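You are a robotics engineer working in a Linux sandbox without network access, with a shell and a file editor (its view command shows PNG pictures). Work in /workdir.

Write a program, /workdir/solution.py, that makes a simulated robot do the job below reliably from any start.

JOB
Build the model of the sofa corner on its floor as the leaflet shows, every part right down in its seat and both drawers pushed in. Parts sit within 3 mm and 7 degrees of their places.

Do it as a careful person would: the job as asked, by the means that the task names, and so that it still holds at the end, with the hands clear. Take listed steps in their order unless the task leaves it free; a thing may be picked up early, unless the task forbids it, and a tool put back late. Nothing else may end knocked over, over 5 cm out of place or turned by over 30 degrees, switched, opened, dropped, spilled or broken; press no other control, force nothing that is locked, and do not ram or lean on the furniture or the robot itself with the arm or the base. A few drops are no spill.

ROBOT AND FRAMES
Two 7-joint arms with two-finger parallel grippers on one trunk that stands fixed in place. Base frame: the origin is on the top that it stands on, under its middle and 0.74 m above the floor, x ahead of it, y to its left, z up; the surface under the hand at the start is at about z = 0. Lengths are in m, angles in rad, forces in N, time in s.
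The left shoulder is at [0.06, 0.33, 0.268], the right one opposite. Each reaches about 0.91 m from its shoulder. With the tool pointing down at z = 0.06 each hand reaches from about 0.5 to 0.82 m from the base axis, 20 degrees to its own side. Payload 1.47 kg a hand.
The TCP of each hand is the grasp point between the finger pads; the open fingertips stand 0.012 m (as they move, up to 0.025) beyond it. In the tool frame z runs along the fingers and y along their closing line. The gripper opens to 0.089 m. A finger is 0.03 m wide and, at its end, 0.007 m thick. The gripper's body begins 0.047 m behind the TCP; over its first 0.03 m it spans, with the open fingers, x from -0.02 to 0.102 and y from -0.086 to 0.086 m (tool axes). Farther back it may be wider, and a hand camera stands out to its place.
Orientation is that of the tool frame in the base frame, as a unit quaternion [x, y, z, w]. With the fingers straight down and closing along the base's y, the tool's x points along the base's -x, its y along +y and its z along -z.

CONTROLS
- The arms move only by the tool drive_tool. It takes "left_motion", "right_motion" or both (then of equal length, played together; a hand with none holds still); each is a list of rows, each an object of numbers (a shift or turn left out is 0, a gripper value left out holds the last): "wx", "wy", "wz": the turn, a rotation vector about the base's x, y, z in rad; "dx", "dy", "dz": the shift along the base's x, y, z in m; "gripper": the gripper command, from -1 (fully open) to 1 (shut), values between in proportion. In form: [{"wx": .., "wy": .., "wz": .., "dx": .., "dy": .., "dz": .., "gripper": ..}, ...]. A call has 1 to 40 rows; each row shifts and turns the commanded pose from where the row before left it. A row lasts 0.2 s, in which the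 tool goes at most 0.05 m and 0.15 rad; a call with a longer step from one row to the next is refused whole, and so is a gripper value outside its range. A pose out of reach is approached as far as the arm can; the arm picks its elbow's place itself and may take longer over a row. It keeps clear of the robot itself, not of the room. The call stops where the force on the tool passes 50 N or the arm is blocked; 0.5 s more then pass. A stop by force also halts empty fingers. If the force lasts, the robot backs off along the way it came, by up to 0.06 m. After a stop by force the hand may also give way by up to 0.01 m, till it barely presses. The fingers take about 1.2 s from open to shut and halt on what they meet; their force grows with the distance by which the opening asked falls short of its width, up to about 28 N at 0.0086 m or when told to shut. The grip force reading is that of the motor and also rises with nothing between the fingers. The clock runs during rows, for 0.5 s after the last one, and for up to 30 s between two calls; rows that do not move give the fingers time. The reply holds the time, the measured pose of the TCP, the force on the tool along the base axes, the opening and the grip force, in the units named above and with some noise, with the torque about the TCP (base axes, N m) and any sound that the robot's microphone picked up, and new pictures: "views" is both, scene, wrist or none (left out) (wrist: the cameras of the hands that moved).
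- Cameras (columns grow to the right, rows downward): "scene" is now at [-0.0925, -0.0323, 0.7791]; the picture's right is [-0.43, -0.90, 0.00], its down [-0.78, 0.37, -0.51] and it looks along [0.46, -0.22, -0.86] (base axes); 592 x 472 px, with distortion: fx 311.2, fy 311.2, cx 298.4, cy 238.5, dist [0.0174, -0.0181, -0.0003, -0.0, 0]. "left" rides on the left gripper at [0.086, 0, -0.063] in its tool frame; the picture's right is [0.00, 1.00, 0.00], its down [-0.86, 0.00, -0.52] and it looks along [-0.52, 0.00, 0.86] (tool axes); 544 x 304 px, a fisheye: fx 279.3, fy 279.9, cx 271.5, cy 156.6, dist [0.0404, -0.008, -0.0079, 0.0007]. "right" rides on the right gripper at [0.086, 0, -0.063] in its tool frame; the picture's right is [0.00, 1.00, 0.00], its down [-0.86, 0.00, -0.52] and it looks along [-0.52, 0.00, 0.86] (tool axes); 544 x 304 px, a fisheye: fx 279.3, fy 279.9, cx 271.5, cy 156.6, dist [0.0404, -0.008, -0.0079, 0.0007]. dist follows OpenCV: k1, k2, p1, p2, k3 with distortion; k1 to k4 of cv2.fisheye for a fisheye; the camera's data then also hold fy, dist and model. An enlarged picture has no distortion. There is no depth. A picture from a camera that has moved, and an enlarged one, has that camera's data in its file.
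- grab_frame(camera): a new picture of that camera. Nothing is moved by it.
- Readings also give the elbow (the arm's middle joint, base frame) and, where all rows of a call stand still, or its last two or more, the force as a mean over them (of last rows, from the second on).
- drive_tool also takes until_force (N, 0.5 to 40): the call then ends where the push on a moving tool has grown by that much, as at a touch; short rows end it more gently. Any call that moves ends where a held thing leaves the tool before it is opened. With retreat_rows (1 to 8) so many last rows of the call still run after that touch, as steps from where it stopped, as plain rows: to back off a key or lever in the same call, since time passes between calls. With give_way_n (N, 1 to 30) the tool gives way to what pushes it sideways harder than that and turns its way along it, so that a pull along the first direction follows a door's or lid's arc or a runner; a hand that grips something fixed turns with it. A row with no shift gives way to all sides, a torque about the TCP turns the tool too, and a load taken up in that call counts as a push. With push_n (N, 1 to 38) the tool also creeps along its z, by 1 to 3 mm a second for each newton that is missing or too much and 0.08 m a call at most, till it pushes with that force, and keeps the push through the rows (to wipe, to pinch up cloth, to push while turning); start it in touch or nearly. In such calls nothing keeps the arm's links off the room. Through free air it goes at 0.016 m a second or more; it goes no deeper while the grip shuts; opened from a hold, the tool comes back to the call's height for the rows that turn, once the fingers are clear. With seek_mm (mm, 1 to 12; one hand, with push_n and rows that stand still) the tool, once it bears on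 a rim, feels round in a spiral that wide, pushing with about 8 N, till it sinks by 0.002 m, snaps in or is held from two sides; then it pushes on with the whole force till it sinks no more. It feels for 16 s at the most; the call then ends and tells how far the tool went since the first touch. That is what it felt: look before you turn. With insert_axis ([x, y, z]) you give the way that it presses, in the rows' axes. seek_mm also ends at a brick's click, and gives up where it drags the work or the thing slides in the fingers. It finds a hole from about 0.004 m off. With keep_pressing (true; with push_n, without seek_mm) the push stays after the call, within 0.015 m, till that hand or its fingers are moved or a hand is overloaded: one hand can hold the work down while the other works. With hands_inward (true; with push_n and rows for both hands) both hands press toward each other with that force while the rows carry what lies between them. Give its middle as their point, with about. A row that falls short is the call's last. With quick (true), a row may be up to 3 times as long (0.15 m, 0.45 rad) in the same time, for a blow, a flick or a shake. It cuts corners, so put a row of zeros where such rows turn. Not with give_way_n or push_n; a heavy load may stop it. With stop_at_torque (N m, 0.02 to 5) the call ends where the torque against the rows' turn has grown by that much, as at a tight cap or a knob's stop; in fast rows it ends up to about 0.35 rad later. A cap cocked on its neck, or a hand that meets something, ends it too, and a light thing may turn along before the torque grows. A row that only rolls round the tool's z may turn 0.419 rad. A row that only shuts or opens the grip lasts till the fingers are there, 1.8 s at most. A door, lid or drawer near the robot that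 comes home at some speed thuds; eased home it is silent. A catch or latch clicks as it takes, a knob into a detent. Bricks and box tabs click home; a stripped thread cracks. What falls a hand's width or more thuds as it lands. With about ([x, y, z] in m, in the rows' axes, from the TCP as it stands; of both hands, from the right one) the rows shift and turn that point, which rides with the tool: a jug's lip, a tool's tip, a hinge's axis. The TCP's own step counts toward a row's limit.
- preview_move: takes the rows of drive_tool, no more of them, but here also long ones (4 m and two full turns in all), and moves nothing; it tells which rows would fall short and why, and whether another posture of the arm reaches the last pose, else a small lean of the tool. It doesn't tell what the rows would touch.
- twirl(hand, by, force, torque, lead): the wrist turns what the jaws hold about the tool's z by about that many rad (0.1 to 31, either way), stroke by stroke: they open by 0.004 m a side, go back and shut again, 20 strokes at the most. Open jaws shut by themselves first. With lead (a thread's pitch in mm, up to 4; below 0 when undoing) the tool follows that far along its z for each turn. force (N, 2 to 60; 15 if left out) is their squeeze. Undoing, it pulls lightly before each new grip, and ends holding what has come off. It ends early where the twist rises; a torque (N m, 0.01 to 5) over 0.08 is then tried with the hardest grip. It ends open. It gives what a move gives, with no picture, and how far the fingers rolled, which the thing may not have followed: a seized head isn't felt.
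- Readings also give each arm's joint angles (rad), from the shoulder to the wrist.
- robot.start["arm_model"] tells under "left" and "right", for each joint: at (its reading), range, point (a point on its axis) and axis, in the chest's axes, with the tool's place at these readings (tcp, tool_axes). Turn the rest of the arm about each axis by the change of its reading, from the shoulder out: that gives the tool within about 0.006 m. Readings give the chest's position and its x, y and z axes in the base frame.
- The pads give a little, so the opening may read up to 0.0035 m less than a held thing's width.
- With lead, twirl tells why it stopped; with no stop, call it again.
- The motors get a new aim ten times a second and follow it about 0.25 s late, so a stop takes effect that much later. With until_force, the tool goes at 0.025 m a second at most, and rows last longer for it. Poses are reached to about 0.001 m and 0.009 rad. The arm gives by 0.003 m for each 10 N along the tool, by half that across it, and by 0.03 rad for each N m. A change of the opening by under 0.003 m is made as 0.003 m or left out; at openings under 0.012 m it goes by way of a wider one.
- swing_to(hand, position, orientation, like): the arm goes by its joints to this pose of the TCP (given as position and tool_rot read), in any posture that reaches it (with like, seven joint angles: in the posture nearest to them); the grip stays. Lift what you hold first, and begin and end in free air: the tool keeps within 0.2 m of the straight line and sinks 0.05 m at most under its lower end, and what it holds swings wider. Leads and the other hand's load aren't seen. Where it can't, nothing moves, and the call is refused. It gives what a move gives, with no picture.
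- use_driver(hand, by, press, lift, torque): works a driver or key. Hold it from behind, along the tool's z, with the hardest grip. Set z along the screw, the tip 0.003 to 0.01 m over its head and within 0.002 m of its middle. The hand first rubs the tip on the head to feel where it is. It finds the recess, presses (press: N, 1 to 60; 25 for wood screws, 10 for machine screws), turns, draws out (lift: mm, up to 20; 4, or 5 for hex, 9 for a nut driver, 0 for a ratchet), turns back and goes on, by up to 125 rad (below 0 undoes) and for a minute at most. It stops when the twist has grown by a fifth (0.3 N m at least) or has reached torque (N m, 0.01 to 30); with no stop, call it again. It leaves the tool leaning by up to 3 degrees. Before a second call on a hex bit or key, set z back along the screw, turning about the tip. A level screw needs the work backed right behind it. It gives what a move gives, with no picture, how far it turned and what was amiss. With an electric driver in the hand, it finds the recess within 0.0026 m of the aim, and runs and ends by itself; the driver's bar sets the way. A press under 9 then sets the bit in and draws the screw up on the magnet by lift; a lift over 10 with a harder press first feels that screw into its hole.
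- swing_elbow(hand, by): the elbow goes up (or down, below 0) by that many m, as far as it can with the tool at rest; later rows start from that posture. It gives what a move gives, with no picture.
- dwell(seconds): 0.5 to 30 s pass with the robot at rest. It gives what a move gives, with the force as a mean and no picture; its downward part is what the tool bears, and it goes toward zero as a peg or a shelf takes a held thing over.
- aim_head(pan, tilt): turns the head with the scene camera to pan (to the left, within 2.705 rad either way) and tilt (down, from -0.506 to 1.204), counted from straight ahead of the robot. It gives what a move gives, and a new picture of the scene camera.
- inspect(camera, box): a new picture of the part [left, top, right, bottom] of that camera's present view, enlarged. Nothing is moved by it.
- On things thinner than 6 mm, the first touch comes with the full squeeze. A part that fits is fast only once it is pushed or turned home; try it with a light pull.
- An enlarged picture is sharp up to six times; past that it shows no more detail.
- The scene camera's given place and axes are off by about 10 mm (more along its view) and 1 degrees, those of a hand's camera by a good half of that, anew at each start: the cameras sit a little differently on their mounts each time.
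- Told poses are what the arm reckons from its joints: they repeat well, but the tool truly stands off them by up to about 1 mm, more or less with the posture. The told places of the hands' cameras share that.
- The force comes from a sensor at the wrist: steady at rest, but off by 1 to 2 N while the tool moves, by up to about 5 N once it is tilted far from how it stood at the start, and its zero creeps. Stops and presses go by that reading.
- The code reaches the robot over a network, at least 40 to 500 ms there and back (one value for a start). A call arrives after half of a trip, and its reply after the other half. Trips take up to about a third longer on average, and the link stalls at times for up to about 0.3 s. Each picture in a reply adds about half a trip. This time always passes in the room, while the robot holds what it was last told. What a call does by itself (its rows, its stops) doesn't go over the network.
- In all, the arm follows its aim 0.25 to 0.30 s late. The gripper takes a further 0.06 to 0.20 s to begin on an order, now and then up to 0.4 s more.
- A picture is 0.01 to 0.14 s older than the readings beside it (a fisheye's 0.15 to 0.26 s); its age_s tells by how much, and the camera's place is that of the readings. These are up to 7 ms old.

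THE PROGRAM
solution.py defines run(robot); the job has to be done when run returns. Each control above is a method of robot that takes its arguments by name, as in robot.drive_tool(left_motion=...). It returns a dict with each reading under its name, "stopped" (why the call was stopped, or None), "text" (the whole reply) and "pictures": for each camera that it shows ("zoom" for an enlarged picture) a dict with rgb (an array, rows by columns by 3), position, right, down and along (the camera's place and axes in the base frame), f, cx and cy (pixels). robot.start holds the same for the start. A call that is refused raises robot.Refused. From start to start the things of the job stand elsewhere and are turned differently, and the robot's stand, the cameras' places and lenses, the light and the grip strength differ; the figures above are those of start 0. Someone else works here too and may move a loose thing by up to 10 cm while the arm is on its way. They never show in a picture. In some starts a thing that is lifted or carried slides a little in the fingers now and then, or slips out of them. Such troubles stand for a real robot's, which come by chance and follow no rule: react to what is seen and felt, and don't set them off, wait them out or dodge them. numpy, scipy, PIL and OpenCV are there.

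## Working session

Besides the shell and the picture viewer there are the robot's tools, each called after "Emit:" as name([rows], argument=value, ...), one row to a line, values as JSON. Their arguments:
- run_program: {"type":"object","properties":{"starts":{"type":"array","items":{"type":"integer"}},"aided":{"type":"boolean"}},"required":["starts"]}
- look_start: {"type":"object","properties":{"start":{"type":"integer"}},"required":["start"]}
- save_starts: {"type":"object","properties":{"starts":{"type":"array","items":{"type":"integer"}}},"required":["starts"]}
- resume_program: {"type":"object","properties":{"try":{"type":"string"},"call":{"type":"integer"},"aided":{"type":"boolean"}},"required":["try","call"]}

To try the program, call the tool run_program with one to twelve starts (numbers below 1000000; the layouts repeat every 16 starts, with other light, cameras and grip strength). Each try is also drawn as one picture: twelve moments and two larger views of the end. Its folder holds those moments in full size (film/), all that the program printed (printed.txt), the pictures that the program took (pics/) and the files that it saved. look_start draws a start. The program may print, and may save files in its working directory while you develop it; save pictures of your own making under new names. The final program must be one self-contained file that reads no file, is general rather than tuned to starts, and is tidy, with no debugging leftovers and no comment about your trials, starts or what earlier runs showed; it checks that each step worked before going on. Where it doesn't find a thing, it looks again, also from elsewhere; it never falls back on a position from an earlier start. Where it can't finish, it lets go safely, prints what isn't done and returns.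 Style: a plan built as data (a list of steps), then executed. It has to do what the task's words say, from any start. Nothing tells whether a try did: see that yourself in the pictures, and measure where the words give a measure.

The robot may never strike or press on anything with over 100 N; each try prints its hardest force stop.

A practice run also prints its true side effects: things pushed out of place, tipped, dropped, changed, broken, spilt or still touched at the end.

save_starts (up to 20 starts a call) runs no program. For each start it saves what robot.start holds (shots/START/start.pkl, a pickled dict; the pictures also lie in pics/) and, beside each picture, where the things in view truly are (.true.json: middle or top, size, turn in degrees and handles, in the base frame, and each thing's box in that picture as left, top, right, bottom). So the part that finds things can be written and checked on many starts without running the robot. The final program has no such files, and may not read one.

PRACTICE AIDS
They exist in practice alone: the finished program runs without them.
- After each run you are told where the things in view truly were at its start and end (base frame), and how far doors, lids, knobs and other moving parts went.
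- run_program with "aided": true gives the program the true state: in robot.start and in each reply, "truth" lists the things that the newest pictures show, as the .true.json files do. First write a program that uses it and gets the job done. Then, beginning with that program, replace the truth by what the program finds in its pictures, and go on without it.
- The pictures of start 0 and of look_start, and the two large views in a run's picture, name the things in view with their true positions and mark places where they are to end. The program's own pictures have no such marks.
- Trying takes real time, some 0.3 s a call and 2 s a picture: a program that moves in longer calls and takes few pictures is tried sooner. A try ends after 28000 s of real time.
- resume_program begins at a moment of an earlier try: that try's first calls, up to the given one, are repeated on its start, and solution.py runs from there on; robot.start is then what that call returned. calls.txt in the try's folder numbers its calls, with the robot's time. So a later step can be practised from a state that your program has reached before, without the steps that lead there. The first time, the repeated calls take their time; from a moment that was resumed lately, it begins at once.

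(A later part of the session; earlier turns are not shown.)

```bash
cd /workdir; cat src/fa_spot.py src/g_moves.py
```

```text
# ---------------------------------------------------------------------------
# Finding the parts by their colours and outlines
# ---------------------------------------------------------------------------

COARSE = 2
KIT_REACH = 0.68      # what lies farther from the floor than this is more likely somebody else's
TINT_NOISE = np.array([0.03, 0.04, 0.25], np.float32)


def tints(colours):
    red, green, blue = np.moveaxis(np.log(colours + 8), -1, 0)
    return np.stack([red - green, green - blue, green], -1)


def table_tint(views, floor):
    """The table's colour in one camera, from round the floor."""
    points = apply(floor, grid((0.3, 0.01), (0.2, 0.01), (0, 1)) + FLOOR.shape.middle * (1, 1, 0))
    found = []
    for view in views:
        pixels = view.project(points)
        keep = view.holds(pixels) & ~view.covered(points + 1 * MM * UP, [(FLOOR.shape, floor)])
        found.append(sample(view.smooth, pixels)[0][keep])
    return np.median(tints(np.vstack(found)), 0)


class Tinted:
    """A view at half size, as the difference of its colours from the bare table nearby."""

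    def __init__(self, view, table):
        self.view, self.maps = view, {}
        tint = tints(view.smooth[::COARSE, ::COARSE]) - table.astype(np.float32)
        ground = 0
        for tolerance in (2.5, 1.2):
            bare = np.exp(-0.5 * (((tint - ground) / (tolerance * TINT_NOISE)) ** 2).sum(2, keepdims=True))
            ground = cv2.GaussianBlur(tint * bare, (0, 0), 10) / (cv2.GaussianBlur(bare, (0, 0), 10)[..., None] + 0.03)
        self.tint = (tint - ground * np.float32((1, 1, 0.5))) / TINT_NOISE

    def likeness(self, kind):
        """From 0 to 1, how much of each pixel has the colour of this kind."""
        for colour in set(kind.colours) - set(self.maps):
            aim = np.float32(colour) / TINT_NOISE
            share = np.clip(self.tint @ aim / (aim @ aim), 0, 1.6)
            stray = norm(self.tint - share[..., None] * aim, axis=2) / (1.5 + 0.2 * share * norm(aim))
            self.maps[colour] = np.minimum(share, 1) * np.exp(-0.5 * stray ** 2)
        return np.max([self.maps[colour] for colour in kind.colours], 0)

    def on_level(self, pixels, z):
        """Where the lines of sight through these pixels of the half-size picture cross a height."""
        view = self.view
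        rays = np.insert((np.atleast_2d(pixels) * COARSE - view.centre) / view.focal, 2, 1, 1) @ view.T[:3, :3].T
        return view.eye + rays * ((z - view.eye[2]) / np.minimum(rays[:, 2:], -0.05))

    def stencil(self, thing):
        """The thing's silhouette less a band round it, and the pixel of its corner."""
        outlines = [self.view.project(cloud) / COARSE for cloud in thing.coloured]
        corner = np.floor(np.vstack(outlines).min(0)).astype(int) - 4
        inside = np.zeros(np.clip(np.ceil(np.vstack(outlines).max(0)).astype(int) + 5 - corner, 1, 600)[::-1], np.uint8)
        for outline in outlines:
            cv2.fillConvexPoly(inside, cv2.convexHull(np.round((outline - corner) * 8).astype(np.int32)), 1, shift=3)
        band = cv2.dilate(inside, np.ones((7, 7))) - inside
        return np.float32(inside / max(inside.sum(), 1) - band / max(band.sum(), 1)), corner

    def slide(self, thing, likeness, reach):
        """Slide the thing over its support, by up to reach pixels, to where its colour fills it best."""
        stencil, corner = self.stencil(thing)
        size = np.array(stencil.shape[::-1]) + 2 * reach
        patch = cv2.warpAffine(likeness, np.c_[np.eye(2), reach - corner], tuple(size), flags=cv2.INTER_NEAREST)
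        _, score, _, place = cv2.minMaxLoc(cv2.matchTemplate(patch, stencil, cv2.TM_CCORR))
        pixel = self.view.project(thing.middle) / COARSE + place - reach
        return score, Thing(thing.kind, shifted(thing.pose, self.on_level(pixel, thing.middle[2])[0] - thing.middle))

    def patches(self, kind, z, cover):
        """Places at this height where the picture has a patch of the kind's colour."""
        likeness = self.likeness(kind)
        scale = self.view.focal[0] / COARSE / (1.3 * (self.view.eye[2] - z))
        size = max(1.0, 0.3 * scale * np.prod(kind.shape.high - kind.shape.low) ** (1 / 3))
        blob = cv2.GaussianBlur(likeness, (0, 0), size) - cv2.GaussianBlur(likeness, (0, 0), 2.5 * size)
        peaks = np.argwhere((blob > 0.12) & (blob == cv2.dilate(blob, np.ones((int(4 * size) | 1,) * 2))))[:, ::-1]
        points = self.on_level(peaks, z)
        return points[self.view.holds(peaks * COARSE, 4) & in_reach(points) & ~self.view.covered(points, cover)]

    def contrast(self, thing, cover):
        """How much more of its colour lies inside the thing's outline than outside; None if too little is in view."""
        if not self.view.holds(self.view.project(thing.middle)):
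            return None
        stencil, corner = self.stencil(thing)
        means, ground = [], FLOOR_TOP if thing.corners[:, 2].min() > FLOOR_TOP / 2 else 0.0
        for part, z, least in ((stencil > 0, thing.middle[2], 0.55), (stencil < 0, ground + 1 * MM, 0.25)):
            pixels = np.argwhere(part)[::1 + part.sum() // 200, ::-1] + corner
            free = self.view.holds(pixels * COARSE) & ~self.view.covered(self.on_level(pixels, z), cover)
            if free.sum() <= least * len(free):
                return None
            means.append(self.likeness(thing.kind)[tuple(pixels[free].T[::-1])].mean())
        return means[0] - means[1]


def in_reach(points):
    return (points[..., 0] > -0.1) & (points[..., 0] < 0.75) & (np.abs(points[..., 1]) < 1.0)


def slid(pose, x):
    """The pose shifted over the table by x[0] and x[1], and turned on the spot by x[2]."""
    return frame(pose[:3, 3] + (x[0], x[1], 0), upright(0, 0, 0, x[2])[:3, :3] @ pose[:3, :3])


def look_alikes(thing, fallen):
    """The thing turned half round about those of its own axes for which only its holes tell the difference."""
    about, kind = frame(thing.kind.shape.middle), thing.kind
    axes = [Z] * (kind.turns == 1) + [Y, X][:1 + (kind.turns == 1)] * bool(fallen and kind.shape.holes and kind.grips)
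    return [Thing(kind, thing.pose @ about @ frame(turn=np.pi * np.eye(3)[axis]) @ inv(about)) for axis in axes]


def spins_freely(thing):
    return thing.kind.turns == ROUND and abs(thing.pose[2, 2]) > 0.9


def refit(thing, views, cover, reach, turn, widths=(1.2, 0.7, 0.4, 0.3, 0.3)):
    """The thing where its edges fit these views, up to reach and turn from where it was thought to be; and the fit."""
    turn = 1e-6 if spins_freely(thing) else turn
    cell = reach / 8
    steps = grid((reach, cell), (reach, cell), (turn, max(cell / thing.kind.shape.radius, turn / 8)))
    found = fit(views, thing.kind.shape, lambda v, x: inv(v.T) @ slid(thing.pose, x), np.zeros(3), [reach, reach, turn],
                cover=cover, search=(steps, 1.5 * reach + turn * thing.kind.shape.radius, 0.7 * cell), widths=widths)
    return Thing(thing.kind, slid(thing.pose, found.x)), found


def refit_freely(thing, views, cover, slack, widths):
    """The thing with all six freedoms fitted, turned about its middle; and the fit."""
    centre = frame(thing.middle)

    def pose(x):
        return centre @ twist(x) @ inv(centre) @ thing.pose

    found = fit(views, thing.kind.shape, lambda v, x: inv(v.T) @ pose(x), np.zeros(6), np.repeat(slack, 3), cover, widths=widths)
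    return Thing(thing.kind, pose(found.x)), found


def proposals(kind, tinted, cover, fallen):
    """Things of this kind that would explain a patch of colour in one of the views, with their scores."""
    found = []
    supports, rests = ((0.0, FLOOR_TOP), kind.rests) if fallen else ((0.0,), kind.rests[:1 + len(kind.falls)])
    for seen, support, rest in itertools.product(tinted, supports, rests):
        model = Thing(kind, raised(rest, support))
        likeness = seen.likeness(kind)
        sweep = 0 if spins_freely(model) else 360 if kind.turns != 2 or rest is not kind.rests[0] else 180
        for point in seen.patches(kind, model.middle[2], cover):
            reach = int((0.8 if kind.mirrors else 0.5) * kind.shape.radius * seen.view.focal[0] / COARSE / norm(point - seen.view.eye)) + 3
            yaws = np.arange(0, sweep + 1, 10 if kind.shape.radius > 0.05 else 15) * DEG
            turned_ones = [Thing(kind, upright(0, 0, 0, yaw) @ model.pose) for yaw in yaws]
            found.append(max((seen.slide(Thing(kind, shifted(t.pose, point - t.middle)), likeness, reach) for t in turned_ones),
                             key=lambda pair: pair[0]))
    return sorted((pair for pair in found if pair[0] > 0.25), key=lambda pair: -pair[0])


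def alike(a, b, reach, turn):
    """Whether two things of one kind stand much the same."""
    if norm(a.middle - b.middle) > reach:
        return False
    agree = dot(a.pose[:3, :3].T, b.pose[:3, :3].T)
    return agree[2] > np.cos(turn) and (a.kind.turns == ROUND or np.abs(agree).min() > np.cos(turn))


def appraise(thing, tinted, cover, reach=10 * MM, fallen=False):
    """The thing fitted to the views that show it from different sides, and from 0 to 1 how well they bear it out."""
    showing, sides = [], []
    for seen in sorted(tinted, key=lambda t: norm(t.view.project(thing.middle) / t.view.size - 0.5)):
        side = unit(seen.view.eye - thing.middle)
        if len(showing) < 5 and all(side @ other < 0.995 for other in sides) and seen.contrast(thing, cover) is not None:
            showing.append(seen)
            sides.append(side)
    if not showing:
        return 0.0, thing
    views, widths = [seen.view for seen in showing], (2, 1.3, 1)
    fits = [refit(thing, views, cover, reach, 12 * DEG, widths)]
    fits += [refit(twin, views, cover, 3 * MM, 2 * DEG, widths) for twin in look_alikes(fits[0][0], fallen)]
    (thing, found), *rivals = sorted(fits, key=lambda pair: -pair[1].evidence)
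    doubt = any(found.evidence - rival.evidence < 0.12 for _, rival in rivals)
    if rivals and fallen and found.evidence > 0.15: say("rivals", thing.kind.name, [(t.pose[2, :3].round(1).tolist(), round(f.evidence, 3)) for t, f in fits])
    if fallen and len(views) > 1 and found.match < 0.85:
        leaning, better = refit_freely(thing, views, cover, (0.01, 0.4), (5, 4, 3, 2.5, *widths))
        if better.match > found.match + 0.12:
            thing, found = leaning, better
    thing.doubt, thing.fallen = doubt, fallen
    contrasts = [seen.contrast(thing, cover) or 0.0 for seen in showing]
    thing.info = ([round(float(c),2) for c in contrasts], round(float(found.match), 2)); thing.views=views
    return np.mean(np.clip([*contrasts, 0.2], 0, 0.6)) / 0.6 * found.match ** 2, thing


def discover(kind, count, tinted, room, fallen=False):
    """Add up to count things of this kind that the views show to the room."""
    cover, taken, tried, rated = room.cover(), room.blocks(), [], []
    for _, thing in proposals(kind, tinted, cover, fallen):
        if len(tried) < 6 + 4 * count + 10 * fallen and not any(alike(thing, t, 7 * MM, 20 * DEG) for t in tried) \
                and clearance(thing.blocks, taken) > -8 * MM:
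            tried.append(thing)
            merit, thing = appraise(thing, tinted, cover, fallen=fallen)
            aside = abs(apply(inv(room.floor.pose), thing.middle)[0])
            merit *= np.interp(aside, (KIT_REACH - 0.08, KIT_REACH), (1, 0.4))
            rated += [(merit * (1.0 if thing.pose[2, 2] > 0.9 or fallen else 0.6), thing)] * bool(merit > 0.15)
    found = []
    LOG.append((kind, [r for r in rated if clearance(r[1].blocks, taken) > -3 * MM]))
    for _, thing in sorted(rated, key=lambda pair: -pair[0]):
        if len(found) < count and clearance(thing.blocks, room.blocks()) > -3 * MM:
            found.append(thing)
            room.things.append(thing)
    return found


# ---------------------------------------------------------------------------
# What stands on the table, and the arms' ways through it
# ---------------------------------------------------------------------------

TABLE = block((-500, 1500), (-1500, 1500), (-100, 0))
UNKNOWN_HEIGHT = 160    # mm: how tall things are taken to be until they are known
UPWARD, ACROSS, DOWNWARD = slice(0, 7), slice(6, 31), slice(30, 37)


def pointing_down(position, yaw, tilt=0.0):
    """A tool frame whose camera looks toward yaw; tilt raises its view."""
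    return upright(*position, yaw) @ frame(turn=(0, -tilt, 0)) @ DOWN


def ways(foot, start, goal):
    """Paths from one tool frame to another, cheapest first: up, round the arm's foot at one height, and down."""
    along = np.r_[np.zeros(6), np.linspace(0, 1, 25), np.ones(6)]
    ends = np.array([start[:3, 3], goal[:3, 3]]) - foot
    bearing = np.interp(along, (0, 1), np.arctan2(ends[:, 1], ends[:, 0]))
    radius = np.interp(along, (0, 1), norm(ends[:, :2], axis=1))
    short = yaw_of(goal @ inv(start))
    options = []
    for turn in (short, short - np.copysign(2 * np.pi, short)):
        rest = turn_of(upright(0, 0, 0, -turn) @ goal @ inv(start))
        turns = Rotation.from_rotvec(np.outer(along, turn * UP)) * Rotation.from_rotvec(np.outer(along, rest))
        path = np.tile(np.eye(4), (len(along), 1, 1))
        path[:, :3, :3] = turns.as_matrix() @ start[:3, :3]
        low, high = np.sort(ends[:, 2])
        levels = [(low + rise, 0.1 - rise / 4) for rise in (0, 0.03, 0.06, 0.11) if low + rise < high - 0.02]
        levels += [(high + rise, rise) for rise in (0, 0.025, 0.05, 0.09, 0.14, 0.21)]
        for (level, rise), bulge in itertools.product(levels, (0, 0.08, -0.08, 0.16)):
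            r = radius + bulge * np.sqrt(np.abs(np.sin(np.pi * along)))
            z = np.interp(np.arange(len(along)), (0, 6, 30, 36), (ends[0, 2], level, level, ends[1, 2]))
            path[:, :3, 3] = foot + np.c_[r * np.cos(bearing), r * np.sin(bearing), z]
            options.append((rise + 0.6 * abs(bulge) + 0.04 * abs(turn), path.copy()))
    return np.array([path for _, path in sorted(options, key=lambda option: option[0])])


class Room:
    """The things known to be on the table, and the blocks of what is only to be kept clear of."""

    def __init__(self, rig):
        self.things, self.bounds, self.fixtures = [], [], [TABLE, *TRUNK]
        self.fixtures += [arm.chain.column for arm in rig.arms]
        self.wall, self.sides = 1500, (0, 0)

    def of(self, kind):
        return [thing for thing in self.things if thing.kind is kind]

    def loose(self, kind):
        return [thing for thing in self.of(kind) if not thing.seated]

    @property
    def floor(self):
        return self.of(FLOOR)[0]

    def blocks(self, without=()):
        return [*self.fixtures, *self.bounds, *(b for t in self.things if t not in without for b in t.blocks)]

    def fence(self):
        """Keep clear of the wall, and of whatever stands to either side of the known things."""
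        across = np.vstack([thing.corners for thing in self.things if not thing.seated])[:, 1] / MM
        self.sides = min(self.sides[0], across.min() - 65), max(self.sides[1], across.max() + 65)
        self.bounds = []
        for side in (-1500, self.sides[0]), (self.sides[1], 1500):
            self.bounds += [block((-100, self.wall), side, (0, UNKNOWN_HEIGHT)), block((self.wall - 150, self.wall), side, (0, 280))]

    def add_wall(self, leaflet):
        self.wall = apply(leaflet.pose, (0, 0.175, 0))[0] / MM
        self.fixtures.append(block((self.wall, 1500), (-1500, 1500), (0, 1500)))

    def cover(self, without=()):
        return [(t.kind.shape, t.pose) for t in self.things if t not in without]


class Mover:
    """Plans and makes the arms' moves. One arm works while the other is parked."""

    def __init__(self, rig, room):
        self.rig, self.room = rig, room

    def robot_blocks(self, arm):
        """The trunk, the parked arm, and this one's own column."""
        other = self.rig.other(arm)
        parked = np.vstack([other.chain.links(other.parking)[0],
                            carried(other.chain.forward(other.parking)[0][0], hand_blocks(OPEN))])
        parked[:, 4, 0] += 0.008
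        return [*TRUNK, *parked, arm.chain.column]

    def obstacles(self, arm, without=()):
        return [*self.room.blocks(without), *self.robot_blocks(arm)]

    def arm_room(self, arm, q, obstacles):
        """The least of the links' clearance and of the joints' leeway (0.1 rad counting as 0.01 m)."""
        flat = q.reshape(-1, 7)
        links = clearance(arm.chain.links(flat)[:, 4:], obstacles) - 0.004
        return np.minimum(links, 0.1 * (arm.chain.leeway(flat) - 0.03)).reshape(q.shape[:-1])

    def routes(self, arm, start, q, goal, gap=OPEN, load=None):
        """The open paths to a tool frame with their last postures. load is a thing and its pose in the tool frame."""
        obstacles = self.obstacles(arm, load[:1] if load else ())
        paths = ways(arm.chain.foot, start, goal)
        aside = np.minimum(*(norm(paths[..., :2, 3] - end[:2, 3], axis=2) for end in (start, goal)))
        need = np.full(aside.shape, 1 * MM)
        need[:, ACROSS] = np.minimum(3 * MM + 0.3 * aside[:, ACROSS], 12 * MM)
        room = clearance(carried(paths, hand_blocks(gap)), obstacles) - need
        room[:, :6] -= np.minimum(room[:, :1] - 1 * MM, 0)
        if load:
            cargo = carried(paths[:, 6:] @ load[1], load[0].kind.bulk)
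            room[:, 6:] = np.minimum(room[:, 6:], clearance(cargo, obstacles) - need[:, 6:])
        paths = paths[room.min(1) >= 0]
        if not len(paths):
            return []
        postures, miss = arm.chain.follow(paths, q)
        room = self.arm_room(arm, postures, obstacles)
        good = (miss < 1 * MM) & (room[:, -1] >= 0) & (room.min(1) >= np.minimum(room[:, 0] - 2 * MM, 0))
        return list(zip(paths[good], postures[good, -1]))

    def go(self, arm, goal, gap=OPEN, load=None):
        """Bring the tool to a frame; False if there is no way."""
        self.park(self.rig.other(arm))
        for path, _ in self.routes(arm, arm.aim, arm.q, goal, gap, load)[:6]:
            if arm.can_follow(path[1:]):
                stopped = arm.drive(path[UPWARD], path[ACROSS], path[DOWNWARD], rest=2, pace=0.03 if load else 0.045,
                                    grip=None if load else gap)
                if stopped:
                    raise Trouble(f"the {arm.name} arm was stopped: {stopped}")
                return True
        return False

    def rise(self, arm):
        """Bring the empty hand up to where it can swing."""
        high = arm.chain.forward(arm.chain.above(arm.aim))[0][0]
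        climb = high[2, 3] - arm.aim[2, 3]
        if climb < 0.02:
            return
        if norm((arm.aim[:3, 3] - arm.chain.foot)[:2]) > 0.3 and arm.can_follow([raised(arm.aim, climb)]):
            arm.drive(raised(arm.aim, climb), rest=0)
        elif not self.go(arm, high, arm.gap):
            arm.drive(raised(shifted(arm.aim, -0.06 * arm.aim[:3, 2]), 0.08), rest=0)

    def approaches(self, arm, goal, gap):
        """The routes to a tool frame from the poised posture above it."""
        above = arm.chain.above(goal)
        return self.routes(arm, arm.chain.forward(above)[0][0], above, goal, gap)

    def visit(self, arm, goal, gap=OPEN):
        """Bring the empty hand to a tool frame from a fresh posture above it; False if there is no way."""
        if not self.approaches(arm, goal, gap):
            return False
        self.park(self.rig.other(arm))
        self.rise(arm)
        arm.swing(arm.chain.above(goal))
        return self.go(arm, goal, gap)

    def line(self, arm, start, q, goal):
        """The posture at the end of a straight move, or None if the arm can't make it."""
        path = np.array(paced([start, goal], 0.02))
        postures, miss = arm.chain.follow(path[None], q)
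        return postures[0, -1] if miss[0] < 1 * MM and self.arm_room(arm, postures, self.obstacles(arm)).min() >= 0 else None

    def park(self, arm):
        if not arm.parked:
            self.rise(arm)
            arm.swing(arm.parking)
            arm.parked = True

    def park_both(self):
        """Park first the arm that has less far to go."""
        for arm in sorted(self.rig.arms, key=lambda a: abs(a.q[0] - a.parking[0])):
            self.park(arm)

    @property
    def working_arms(self):
        return [arm for arm in self.rig.arms if arm.table_tint is not None]
```

```bash
cd /workdir; cat src/h_survey.py src/k_plan.py
```

```text
# ---------------------------------------------------------------------------
# Looking round the table
# ---------------------------------------------------------------------------

STOCK = {WINDOW: 1, BASE: 1, BACK: 1, SIDEBOARD: 1, LEG_RACK: 1, TOP: 1, PAD: 2, ARMREST: 2, DRAWER: 2,
         STAND: 1, VASE: 1, SHADE: 1, TRESTLE: 2, LEG: 4}
HEAD_TILT = 1.04
CALIBRATION_VIEWS = (((-110, -90, 220), -2.4), ((110, -80, 230), -0.3), ((-20, 60, 220), 1.8),     # place over the floor, yaw
                     ((90, 30, 130), 0.8), ((-90, 10, 130), -1.3), ((0, -90, 120), -2.6))


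class Surveyor:
    """Finds out what stands where."""

    def __init__(self, rig, room, mover):
        self.rig, self.room, self.mover = rig, room, mover

    def find_floor(self):
        """Find the floor with the head camera."""
        self.mover.park_both()
        for pan in (0.0, -0.5, 0.5):
            view = self.rig.turn_head(pan, HEAD_TILT)
            guess = spot_floor(view, (0.35, 0), np.array([0.25, 0.55]), np.arange(0, 360, 3) * DEG)
            pose, found = sight_floor(self.rig.picture(apply(guess, FLOOR.shape.middle), 2.5), guess, 0.02, 4 * DEG)
            if found.match > 0.7:
                self.room.things.append(Thing(FLOOR, upright(*guess[:2, 3], 0, yaw_of(pose))))
                return
        raise Trouble("the model's floor is not to be seen")

    def calibrate_hands(self):
        """Set both hand cameras right by views of the floor from several sides."""
        floor, height = self.room.floor, (0, UNKNOWN_HEIGHT)
        (left, front, _), (right, rear, _) = FLOOR.shape.low / MM, FLOOR.shape.high / MM
        unknown = list(carried(floor.pose, [block((-900, left), (-400, 400), height), block((right, 900), (-400, 400), height),
                                            block((left, right), (rear, 400), height), block((left, right), (-400, front), height),
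                                            block((-900, 900), (rear + 150, 400), (0, 900))]))
        self.room.fixtures += unknown
        for arm in sorted(self.rig.arms, key=lambda a: -norm(a.chain.foot - floor.middle)):
            side, views = np.sign(arm.chain.foot[1]), []
            for (x, y, z), yaw in CALIBRATION_VIEWS:
                for nearer, higher in ((0, 0), (50, 0), (-60, 0), (100, 0), (100, 50), (170, 50), (240, 50)):
                    place = apply(floor.pose, np.array((side * (x - nearer), y, z + higher)) * MM)
                    if self.mover.visit(arm, pointing_down(place, side * yaw)):
                        views.append(arm.wide_picture())
                        break
            fix, pose, misfits = calibrate(views, floor.pose)
            print(arm.name, len(views), np.round(np.array(misfits) * 1e3, 2))
            if len(misfits) < 3 or np.median(misfits) > 1 * MM:
                print(f"The {arm.name} hand's camera could not be set right; that hand stays idle.")
                continue
            arm.fix, floor.pose, arm.table_tint = fix, pose, table_tint(views, pose)
        del self.room.fixtures[-len(unknown):]

    def calibrate_head(self):
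        self.mover.park_both()
        floor, views, sightings = self.room.floor, [], []
        for pan in (0.4, 0.0, -0.4):
            self.rig.turn_head(pan + np.arctan2(floor.middle[1], floor.middle[0] + 0.1), HEAD_TILT)
            views.append(self.rig.picture(floor.middle, 3))
            pose, found = sight_floor(views[-1], floor.pose, 0.04, 4 * DEG)
            if found.match > 0.7:
                sightings.append((views[-1].told, inv(views[-1].T) @ pose))
        if sightings:
            self.rig.head_fix = solve_fix(sightings, floor.pose, np.array([0.01] * 3 + [0.015] * 3 + [1e-5] * 3))[0]
        self.rig.table_tint = table_tint(views, floor.pose)

    def find_leaflet(self):
        """Find the leaflet on its stand behind the floor, and by it the wall."""
        near = self.room.floor.pose @ upright(0.05, 0.19)
        view = self.rig.turn_head(float(np.arctan2(near[1, 3], near[0, 3] + 0.1)), HEAD_TILT - 0.15)
        view.cover = self.robot_cover()
        guesses = [Thing(LEAFLET, near @ upright(x, y)) for x, y in grid((0.2, 0.05), (0.05, 0.05))]
        leaflet, result = max((refit(guess, [view], (), 0.032, 8 * DEG, (8, 5, 4)) for guess in guesses), key=lambda pair: pair[1].evidence)
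        say("leaflet", leaflet.middle * 1e3, result.match, result.seen)
        self.room.things.append(leaflet)
        self.room.add_wall(leaflet)

    def robot_cover(self, looking=None):
        """The robot's own links, as they hide the table from the head or from this arm's hand."""
        blocks = list(TRUNK)
        for arm in self.rig.arms:
            links, hand = arm.chain.links(arm.q)[0], carried(arm.tool, hand_blocks(arm.gap))
            blocks += [*links[:4], *hand[6:8]] if arm is looking else [*links, *hand]
        return as_cover(blocks)

    def head_views(self, places):
        self.mover.park_both()
        found, cover = [], self.robot_cover()
        for place in places:
            if not self.rig.head.holds(self.rig.head.project(np.array(place)), 110) or not found:
                self.rig.turn_head(float(np.arctan2(place[1], place[0] + 0.1)), HEAD_TILT)
            view = self.rig.picture(np.array(place), 3)
            view.cover = cover
            found.append(Tinted(view, self.rig.table_tint))
        return found

    def hand_view(self, arm):
        view = arm.wide_picture()
        view.cover += self.robot_cover(arm)
        return Tinted(view, arm.table_tint)

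    def views_all_round(self, offset=0.0):
        """Views of the whole table from the head and from both hands; offset shifts the hands' viewpoints."""
        middle = self.room.floor.middle
        found = self.head_views([(x, middle[1] + y, 0) for y in (0.45, 0.15, -0.15, -0.45) for x in (0.18, 0.48)])
        for arm in self.mover.working_arms:
            for count, bearing in enumerate(np.arange(-1.4, 1.41, 0.35) + offset):
                above = arm.chain.forward(arm.chain.poised(bearing))[0][0][:3, 3]
                if abs(above[1] - middle[1]) < KIT_REACH + 0.05 and above[1] * np.sign(arm.chain.foot[1]) > -0.1:
                    inward = pointing_down(above, bearing + np.pi + 0.35 * (-1) ** count, -0.1)
                    outward = pointing_down(above, bearing, -0.2)
                    for tool in (inward, outward)[:2 - count % 2]:
                        if self.mover.visit(arm, tool):
                            found.append(self.hand_view(arm))
        return found

    def close_views(self, place, count, height=0.2):
        """Views of a place by the hands, from different sides."""
        found, sides = [], []
        for arm in sorted(self.mover.working_arms, key=lambda a: abs(norm((place - a.chain.foot)[:2]) - 0.4) + 0.1 * a.parked):
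            bearing = np.arctan2(*(place - arm.chain.foot)[1::-1])
            for tilt, turn in itertools.product((0.0, 0.35), (0, 2.1, -2.1, 1.05, -1.05, 2.8, -2.8)):
                back = (height + 0.063) * np.tan(0.45 + tilt) - 0.086 - 0.063 * np.sin(tilt)
                tool = pointing_down(apply(upright(*place[:2], height, bearing + turn), (-back, 0, 0)), bearing + turn, tilt)
                side = unit(arm.camera(tool)[:3, 3] - place)
                if len(found) < count and all(side @ other < 0.93 for other in sides) and self.mover.visit(arm, tool):
                    found.append(self.hand_view(arm))
                    sides.append(side)
        return found

    def absent(self, tinted):
        """The loose parts that these views should show and don't."""
        gone = []
        for thing in self.room.things:
            if thing.kind.grips and not thing.seated:
                contrasts = [c for c in (seen.contrast(thing, self.room.cover([thing])) for seen in tinted) if c is not None]
                if contrasts and max(contrasts) < 0.25:
                    say("faint", thing.kind.name, (thing.middle * 1e3).round(), np.array(contrasts))
                gone += [thing] * bool(contrasts and max(contrasts) < 0.06)
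        return gone

    def settle_doubt(self, thing):
        """Tell the sides of a part apart by a closer look."""
        merit, seen = appraise(thing, self.close_views(thing.middle, 3, 0.17), self.room.cover([thing]), 5 * MM, thing.fallen)
        say("doubt", thing.kind.name, merit, yaw_of(seen.pose @ inv(thing.pose)) / DEG, seen.doubt)
        thing.pose, thing.doubt = seen.pose if merit > 0.3 else thing.pose, False

    def seen_at(self, thing, views):
        """The thing as these views show it near its pose, or None where they don't; and how much of it they take in."""
        found, result = refit_freely(thing, views, self.room.cover([thing]), (2 * MM, 0.03), (2, 1.3, 1, 0.8))
        say("seen at", thing.kind.name, result.x * 1e3, result.match, result.seen)
        return found if result.match > 0.6 else None, result.seen

    def look_again(self, lost, seat):
        """Find a part that has gone missing: in its seat, round where it was last known to be, or anywhere."""
        self.room.things = [thing for thing in self.room.things if thing is not lost]
        place = lost.middle * (1, 1, 0.5)
        tinted = self.close_views(place, 3)
        for thing in self.absent(tinted):
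            self.room.things.remove(thing)
        if norm(seat[:3, 3] - lost.pose[:3, 3]) < 0.06:
            thing, _ = self.seen_at(Thing(lost.kind, seat), [seen.view for seen in tinted])
            self.room.things += [thing] * bool(thing)
        self.add_missing(tinted, True)
        for k, t in enumerate(tinted):
            show("again" + lost.kind.name.replace(" ", ""), t.view, [x for x in self.room.things if x.kind in STOCK and not x.seated][::-1])
        self.take_stock(tinted)

    def unseated(self):
        """The seated parts that views of the model should show and don't."""
        floor, gone = self.room.floor, []
        views = [seen.view for x in (-0.07, 0.1) for seen in self.close_views(apply(floor.pose, (x, -0.02, 0.07)), 3, 0.24)]
        for thing in [thing for thing in self.room.things if thing.seated]:
            results = [refit_freely(thing, [view], self.room.cover([thing]), (1.5 * MM, 0.01), (2, 1.3, 1))[1] for view in views]
            say("review", thing.kind.name, *(f"{r.match:.2f}/{r.seen:.2f}" for r in results))
            matches = [result.match for result in results if result.seen > 0.15]
            if len(matches) > 1 and max(matches) < (0.45 if thing.kind.mirrors else 0.7):
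                gone.append(thing)
        for view in views:
            show("review", view, [thing for thing in self.room.things if thing.seated])
        return gone

    def missing(self):
        return {kind: count - len(self.room.of(kind)) for kind, count in STOCK.items() if count > len(self.room.of(kind))}

    def add_missing(self, tinted, fallen):
        for kind, count in self.missing().items():
            for thing in discover(kind, count, tinted, self.room, fallen):
                say("found", kind.name, thing.middle * 1e3, thing.pose[2, :3], yaw_of(thing.pose) / DEG, thing.info)
                if kind is WINDOW and not self.room.of(WINDOW_RACK):
                    self.room.things.append(Thing(WINDOW_RACK, thing.pose @ inv(WINDOW.rests[0])))

    def survey(self):
        """Take the first stock, and set the leaflet's place right by the same views."""
        tinted, leaflet = self.views_all_round(), self.room.of(LEAFLET)[0]
        found, result = refit(leaflet, [seen.view for seen in tinted], (), 0.012, 3 * DEG, (8, 5, 4))
        say("leaflet", (found.middle - leaflet.middle) * 1e3, result.match)
        leaflet.pose = found.pose
        self.add_missing(tinted, False)
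        self.take_stock(tinted, False, (0.17, 0.09))

    def take_stock(self, tinted=(), fallen=True, offsets=(0.0, 0.17)):
        """Find all parts of the kit, looking again from elsewhere for those not seen at first."""
        for offset in offsets:
            if self.missing():
                tinted = [*tinted, *self.views_all_round(offset)]
                self.add_missing(tinted, fallen)
        self.room.fence()


# ---------------------------------------------------------------------------
# The plan, in the leaflet's order
# ---------------------------------------------------------------------------

@dataclass
class Step:
    name: str
    kind: Kind
    carrier: Kind           # the part that holds the seat
    seat: tuple             # where the part's origin ends, in the carrier's frame (mm)
    travel: tuple           # its way from the mouth of the seat to the end (mm)


INTO_FLOOR, ONTO_PINS = (0, 0, -10), (0, 0, -7.8)
PLAN = [
    Step("rear left leg", LEG, FLOOR, (-66, 17, 20), INTO_FLOOR),
    Step("rear right leg", LEG, FLOOR, (66, 17, 20), INTO_FLOOR),
    Step("front left leg", LEG, FLOOR, (-66, -17, 20), INTO_FLOOR),
    Step("front right leg", LEG, FLOOR, (66, -17, 20), INTO_FLOOR),
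    Step("sofa base", BASE, FLOOR, (0, 0, 52), (0, 0, -6.6)),
    Step("left seat pad", PAD, BASE, (-32.7, -8.2, 16), ONTO_PINS),
    Step("right seat pad", PAD, BASE, (32.7, -8.2, 16), ONTO_PINS),
    Step("sofa back", BACK, BASE, (0, 21.2, 16), ONTO_PINS),
    Step("left armrest", ARMREST, BASE, (-75.2, -8.2, 16), ONTO_PINS),
    Step("right armrest", ARMREST, BASE, (75.2, -8.2, 16), ONTO_PINS),
    Step("left trestle", TRESTLE, FLOOR, (-32, -94, 20), INTO_FLOOR),
    Step("right trestle", TRESTLE, FLOOR, (32, -94, 20), INTO_FLOOR),
    Step("table top", TOP, FLOOR, (0, -94, 62), (0, 0, -8.6)),
    Step("lamp stand", STAND, FLOOR, (-120, 22, 20), INTO_FLOOR),
    Step("lampshade", SHADE, STAND, (0, 0, 100), (0, 0, -12)),
    Step("sideboard", SIDEBOARD, FLOOR, (152, 26, 20), INTO_FLOOR),
    Step("vase", VASE, SIDEBOARD, (26, 0, 70.4), (0, 0, -7)),
    Step("left drawer", DRAWER, SIDEBOARD, (-24, -9, 46.6), (0, 35, 0)),
    Step("right drawer", DRAWER, SIDEBOARD, (24, -9, 46.6), (0, 35, 0)),
    Step("window", WINDOW, FLOOR, (0, 66, 20), INTO_FLOOR),
]

ATTEMPTS, ROUNDS = 20, 3
IN_PLACE, IN_LINE = 2.5 * MM, 4 * DEG


def in_place(thing, target):
    """The pose of the seat if the thing stands in it, else None."""
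    poses = target.pose @ spins(target.turns)
    pose = poses[np.argmax(np.einsum("nij,ij->n", poses[:, :3, :3], thing.pose[:3, :3]))]
    off = step_between(pose, thing.pose)
    turn = off[3:5] if target.turns == ROUND else off[3:]
    return pose if norm(off[:3]) < IN_PLACE and norm(turn) < IN_LINE else None


class Unfinished(Exception):
    """A step can't be done."""


class Builder:
    """Works through the plan."""

    def __init__(self, robot):
        self.rig = Rig(robot)
        self.room = Room(self.rig)
        self.mover = Mover(self.rig, self.room)
        self.surveyor = Surveyor(self.rig, self.room, self.mover)
        self.planner = Planner(self.room, self.mover)
        self.worker = Worker(self.room, self.mover)
        self.done = {}          # for each step that is done, the part in its seat
        self.lost = []          # parts to be looked for before anything else is done

    def get_ready(self):
        self.surveyor.find_floor()
        self.surveyor.calibrate_hands()
        self.surveyor.calibrate_head()
        self.surveyor.find_leaflet()
        self.surveyor.survey()

    def target(self, step):
        carrier = self.room.of(step.carrier)[0].pose
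        return Target(carrier @ frame(np.array(step.seat) * MM), step.kind.turns, carrier[:3, :3] @ np.array(step.travel) * MM)

    def fetch(self, carry, watchful):
        """Pick a part up and bring it to just before its landing."""
        self.worker.approach(carry)
        for thing in self.surveyor.absent([self.surveyor.hand_view(carry.arm)]) if watchful else ():
            raise Lost(thing, "has been moved")
        self.worker.pick(carry)
        self.worker.bring(carry)

    def advance(self, step, target, watchful):
        """Take a part to the seat, or to a place from which it can be taken there."""
        if not self.room.loose(step.kind):
            self.surveyor.take_stock()
        parts = self.room.loose(step.kind)
        if not parts:
            raise Unfinished(f"no {step.kind.name} is to be seen")
        for thing in parts:
            if thing.doubt:
                self.surveyor.settle_doubt(thing)
        carry = next(filter(None, (self.planner.carry(thing, target) for thing in parts)), None)
        if carry:
            say("carry", describe(carry))
            self.fetch(carry, watchful)
            self.worker.seat(carry, self.room.of(step.carrier)[0], target.entry)
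            return
        carry = next(filter(None, (self.planner.detour(thing, target) for thing in parts)), None)
        if carry:
            say("detour", describe(carry), "to", carry.landing[:3, 3] * 1e3, carry.landing[2, :3])
            self.fetch(carry, watchful)
            self.worker.set_down(carry, carry.landing, carry.release)
            return
        carry = next(filter(None, map(self.planner.shove, parts)), None)
        if carry:
            say("shove", describe(carry), "to", carry.landing[:3, 3] * 1e3)
            self.worker.approach(carry)
            self.worker.shove(carry)
            self.lost.append(carry.thing)
            return
        self.planner.begin(bold=True)
        raise Lost(parts[0], "can't be taken as it was seen")

    def note_if_done(self, step, target):
        for thing in self.room.loose(step.kind):
            pose = in_place(thing, target)
            if pose is not None and not self.lost:
                thing.pose, thing.seated, self.done[step.name] = pose, True, thing
                return True
        return False

    def do(self, step):
        """Carry out one step, and see that its part is in the seat."""
        target = self.target(step)
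        self.planner.begin()
        for attempt in range(ATTEMPTS):
            if self.note_if_done(step, target):
                return
            mark(self, step)
            try:
                self.worker.free_hand()
                if self.lost:
                    self.surveyor.look_again(self.lost.pop(), target.pose)
                else:
                    self.advance(step, target, attempt < 6)
            except Trouble as trouble:
                print(f"{step.name}: {trouble}.")
                say("TROUBLE", trouble)
                self.planner.failures += trouble.blame
                if isinstance(trouble, Lost):
                    self.lost.append(trouble.thing)
        raise Unfinished(f"the {step.name} could not be put in its seat")

    def review(self):
        """Look the model over, and take the parts that have left their seats off the list of what is done."""
        for thing in self.surveyor.unseated():
            name = next(name for name, part in self.done.items() if part is thing)
            print(f"{name}: it is no longer in its seat.")
            del self.done[name]
            self.lost.append(thing)

    @property
    def undone(self):
        return [step for step in PLAN if step.name not in self.done]

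    def build(self):
        self.get_ready()
        for _ in range(ROUNDS):
            for step in self.undone:
                self.do(step)
            self.review()
            if not self.undone:
                return

    def withdraw(self):
        """Put down what is held, and take both hands away from the work."""
        for action in (self.worker.free_hand, self.mover.park_both):
            try:
                action()
            except Trouble as trouble:
                print(f"While withdrawing: {trouble}.")


def run(robot):
    builder = Builder(robot)
    ROOM[0] = builder.room
    try:
        builder.build()
    except (Trouble, Unfinished) as trouble:
        print(f"Stopped: {trouble}.")
    builder.withdraw()
    finish(builder)
    undone = ", ".join(step.name for step in builder.undone)
    print(f"Not done: {undone}." if undone else "The model is built.")
```

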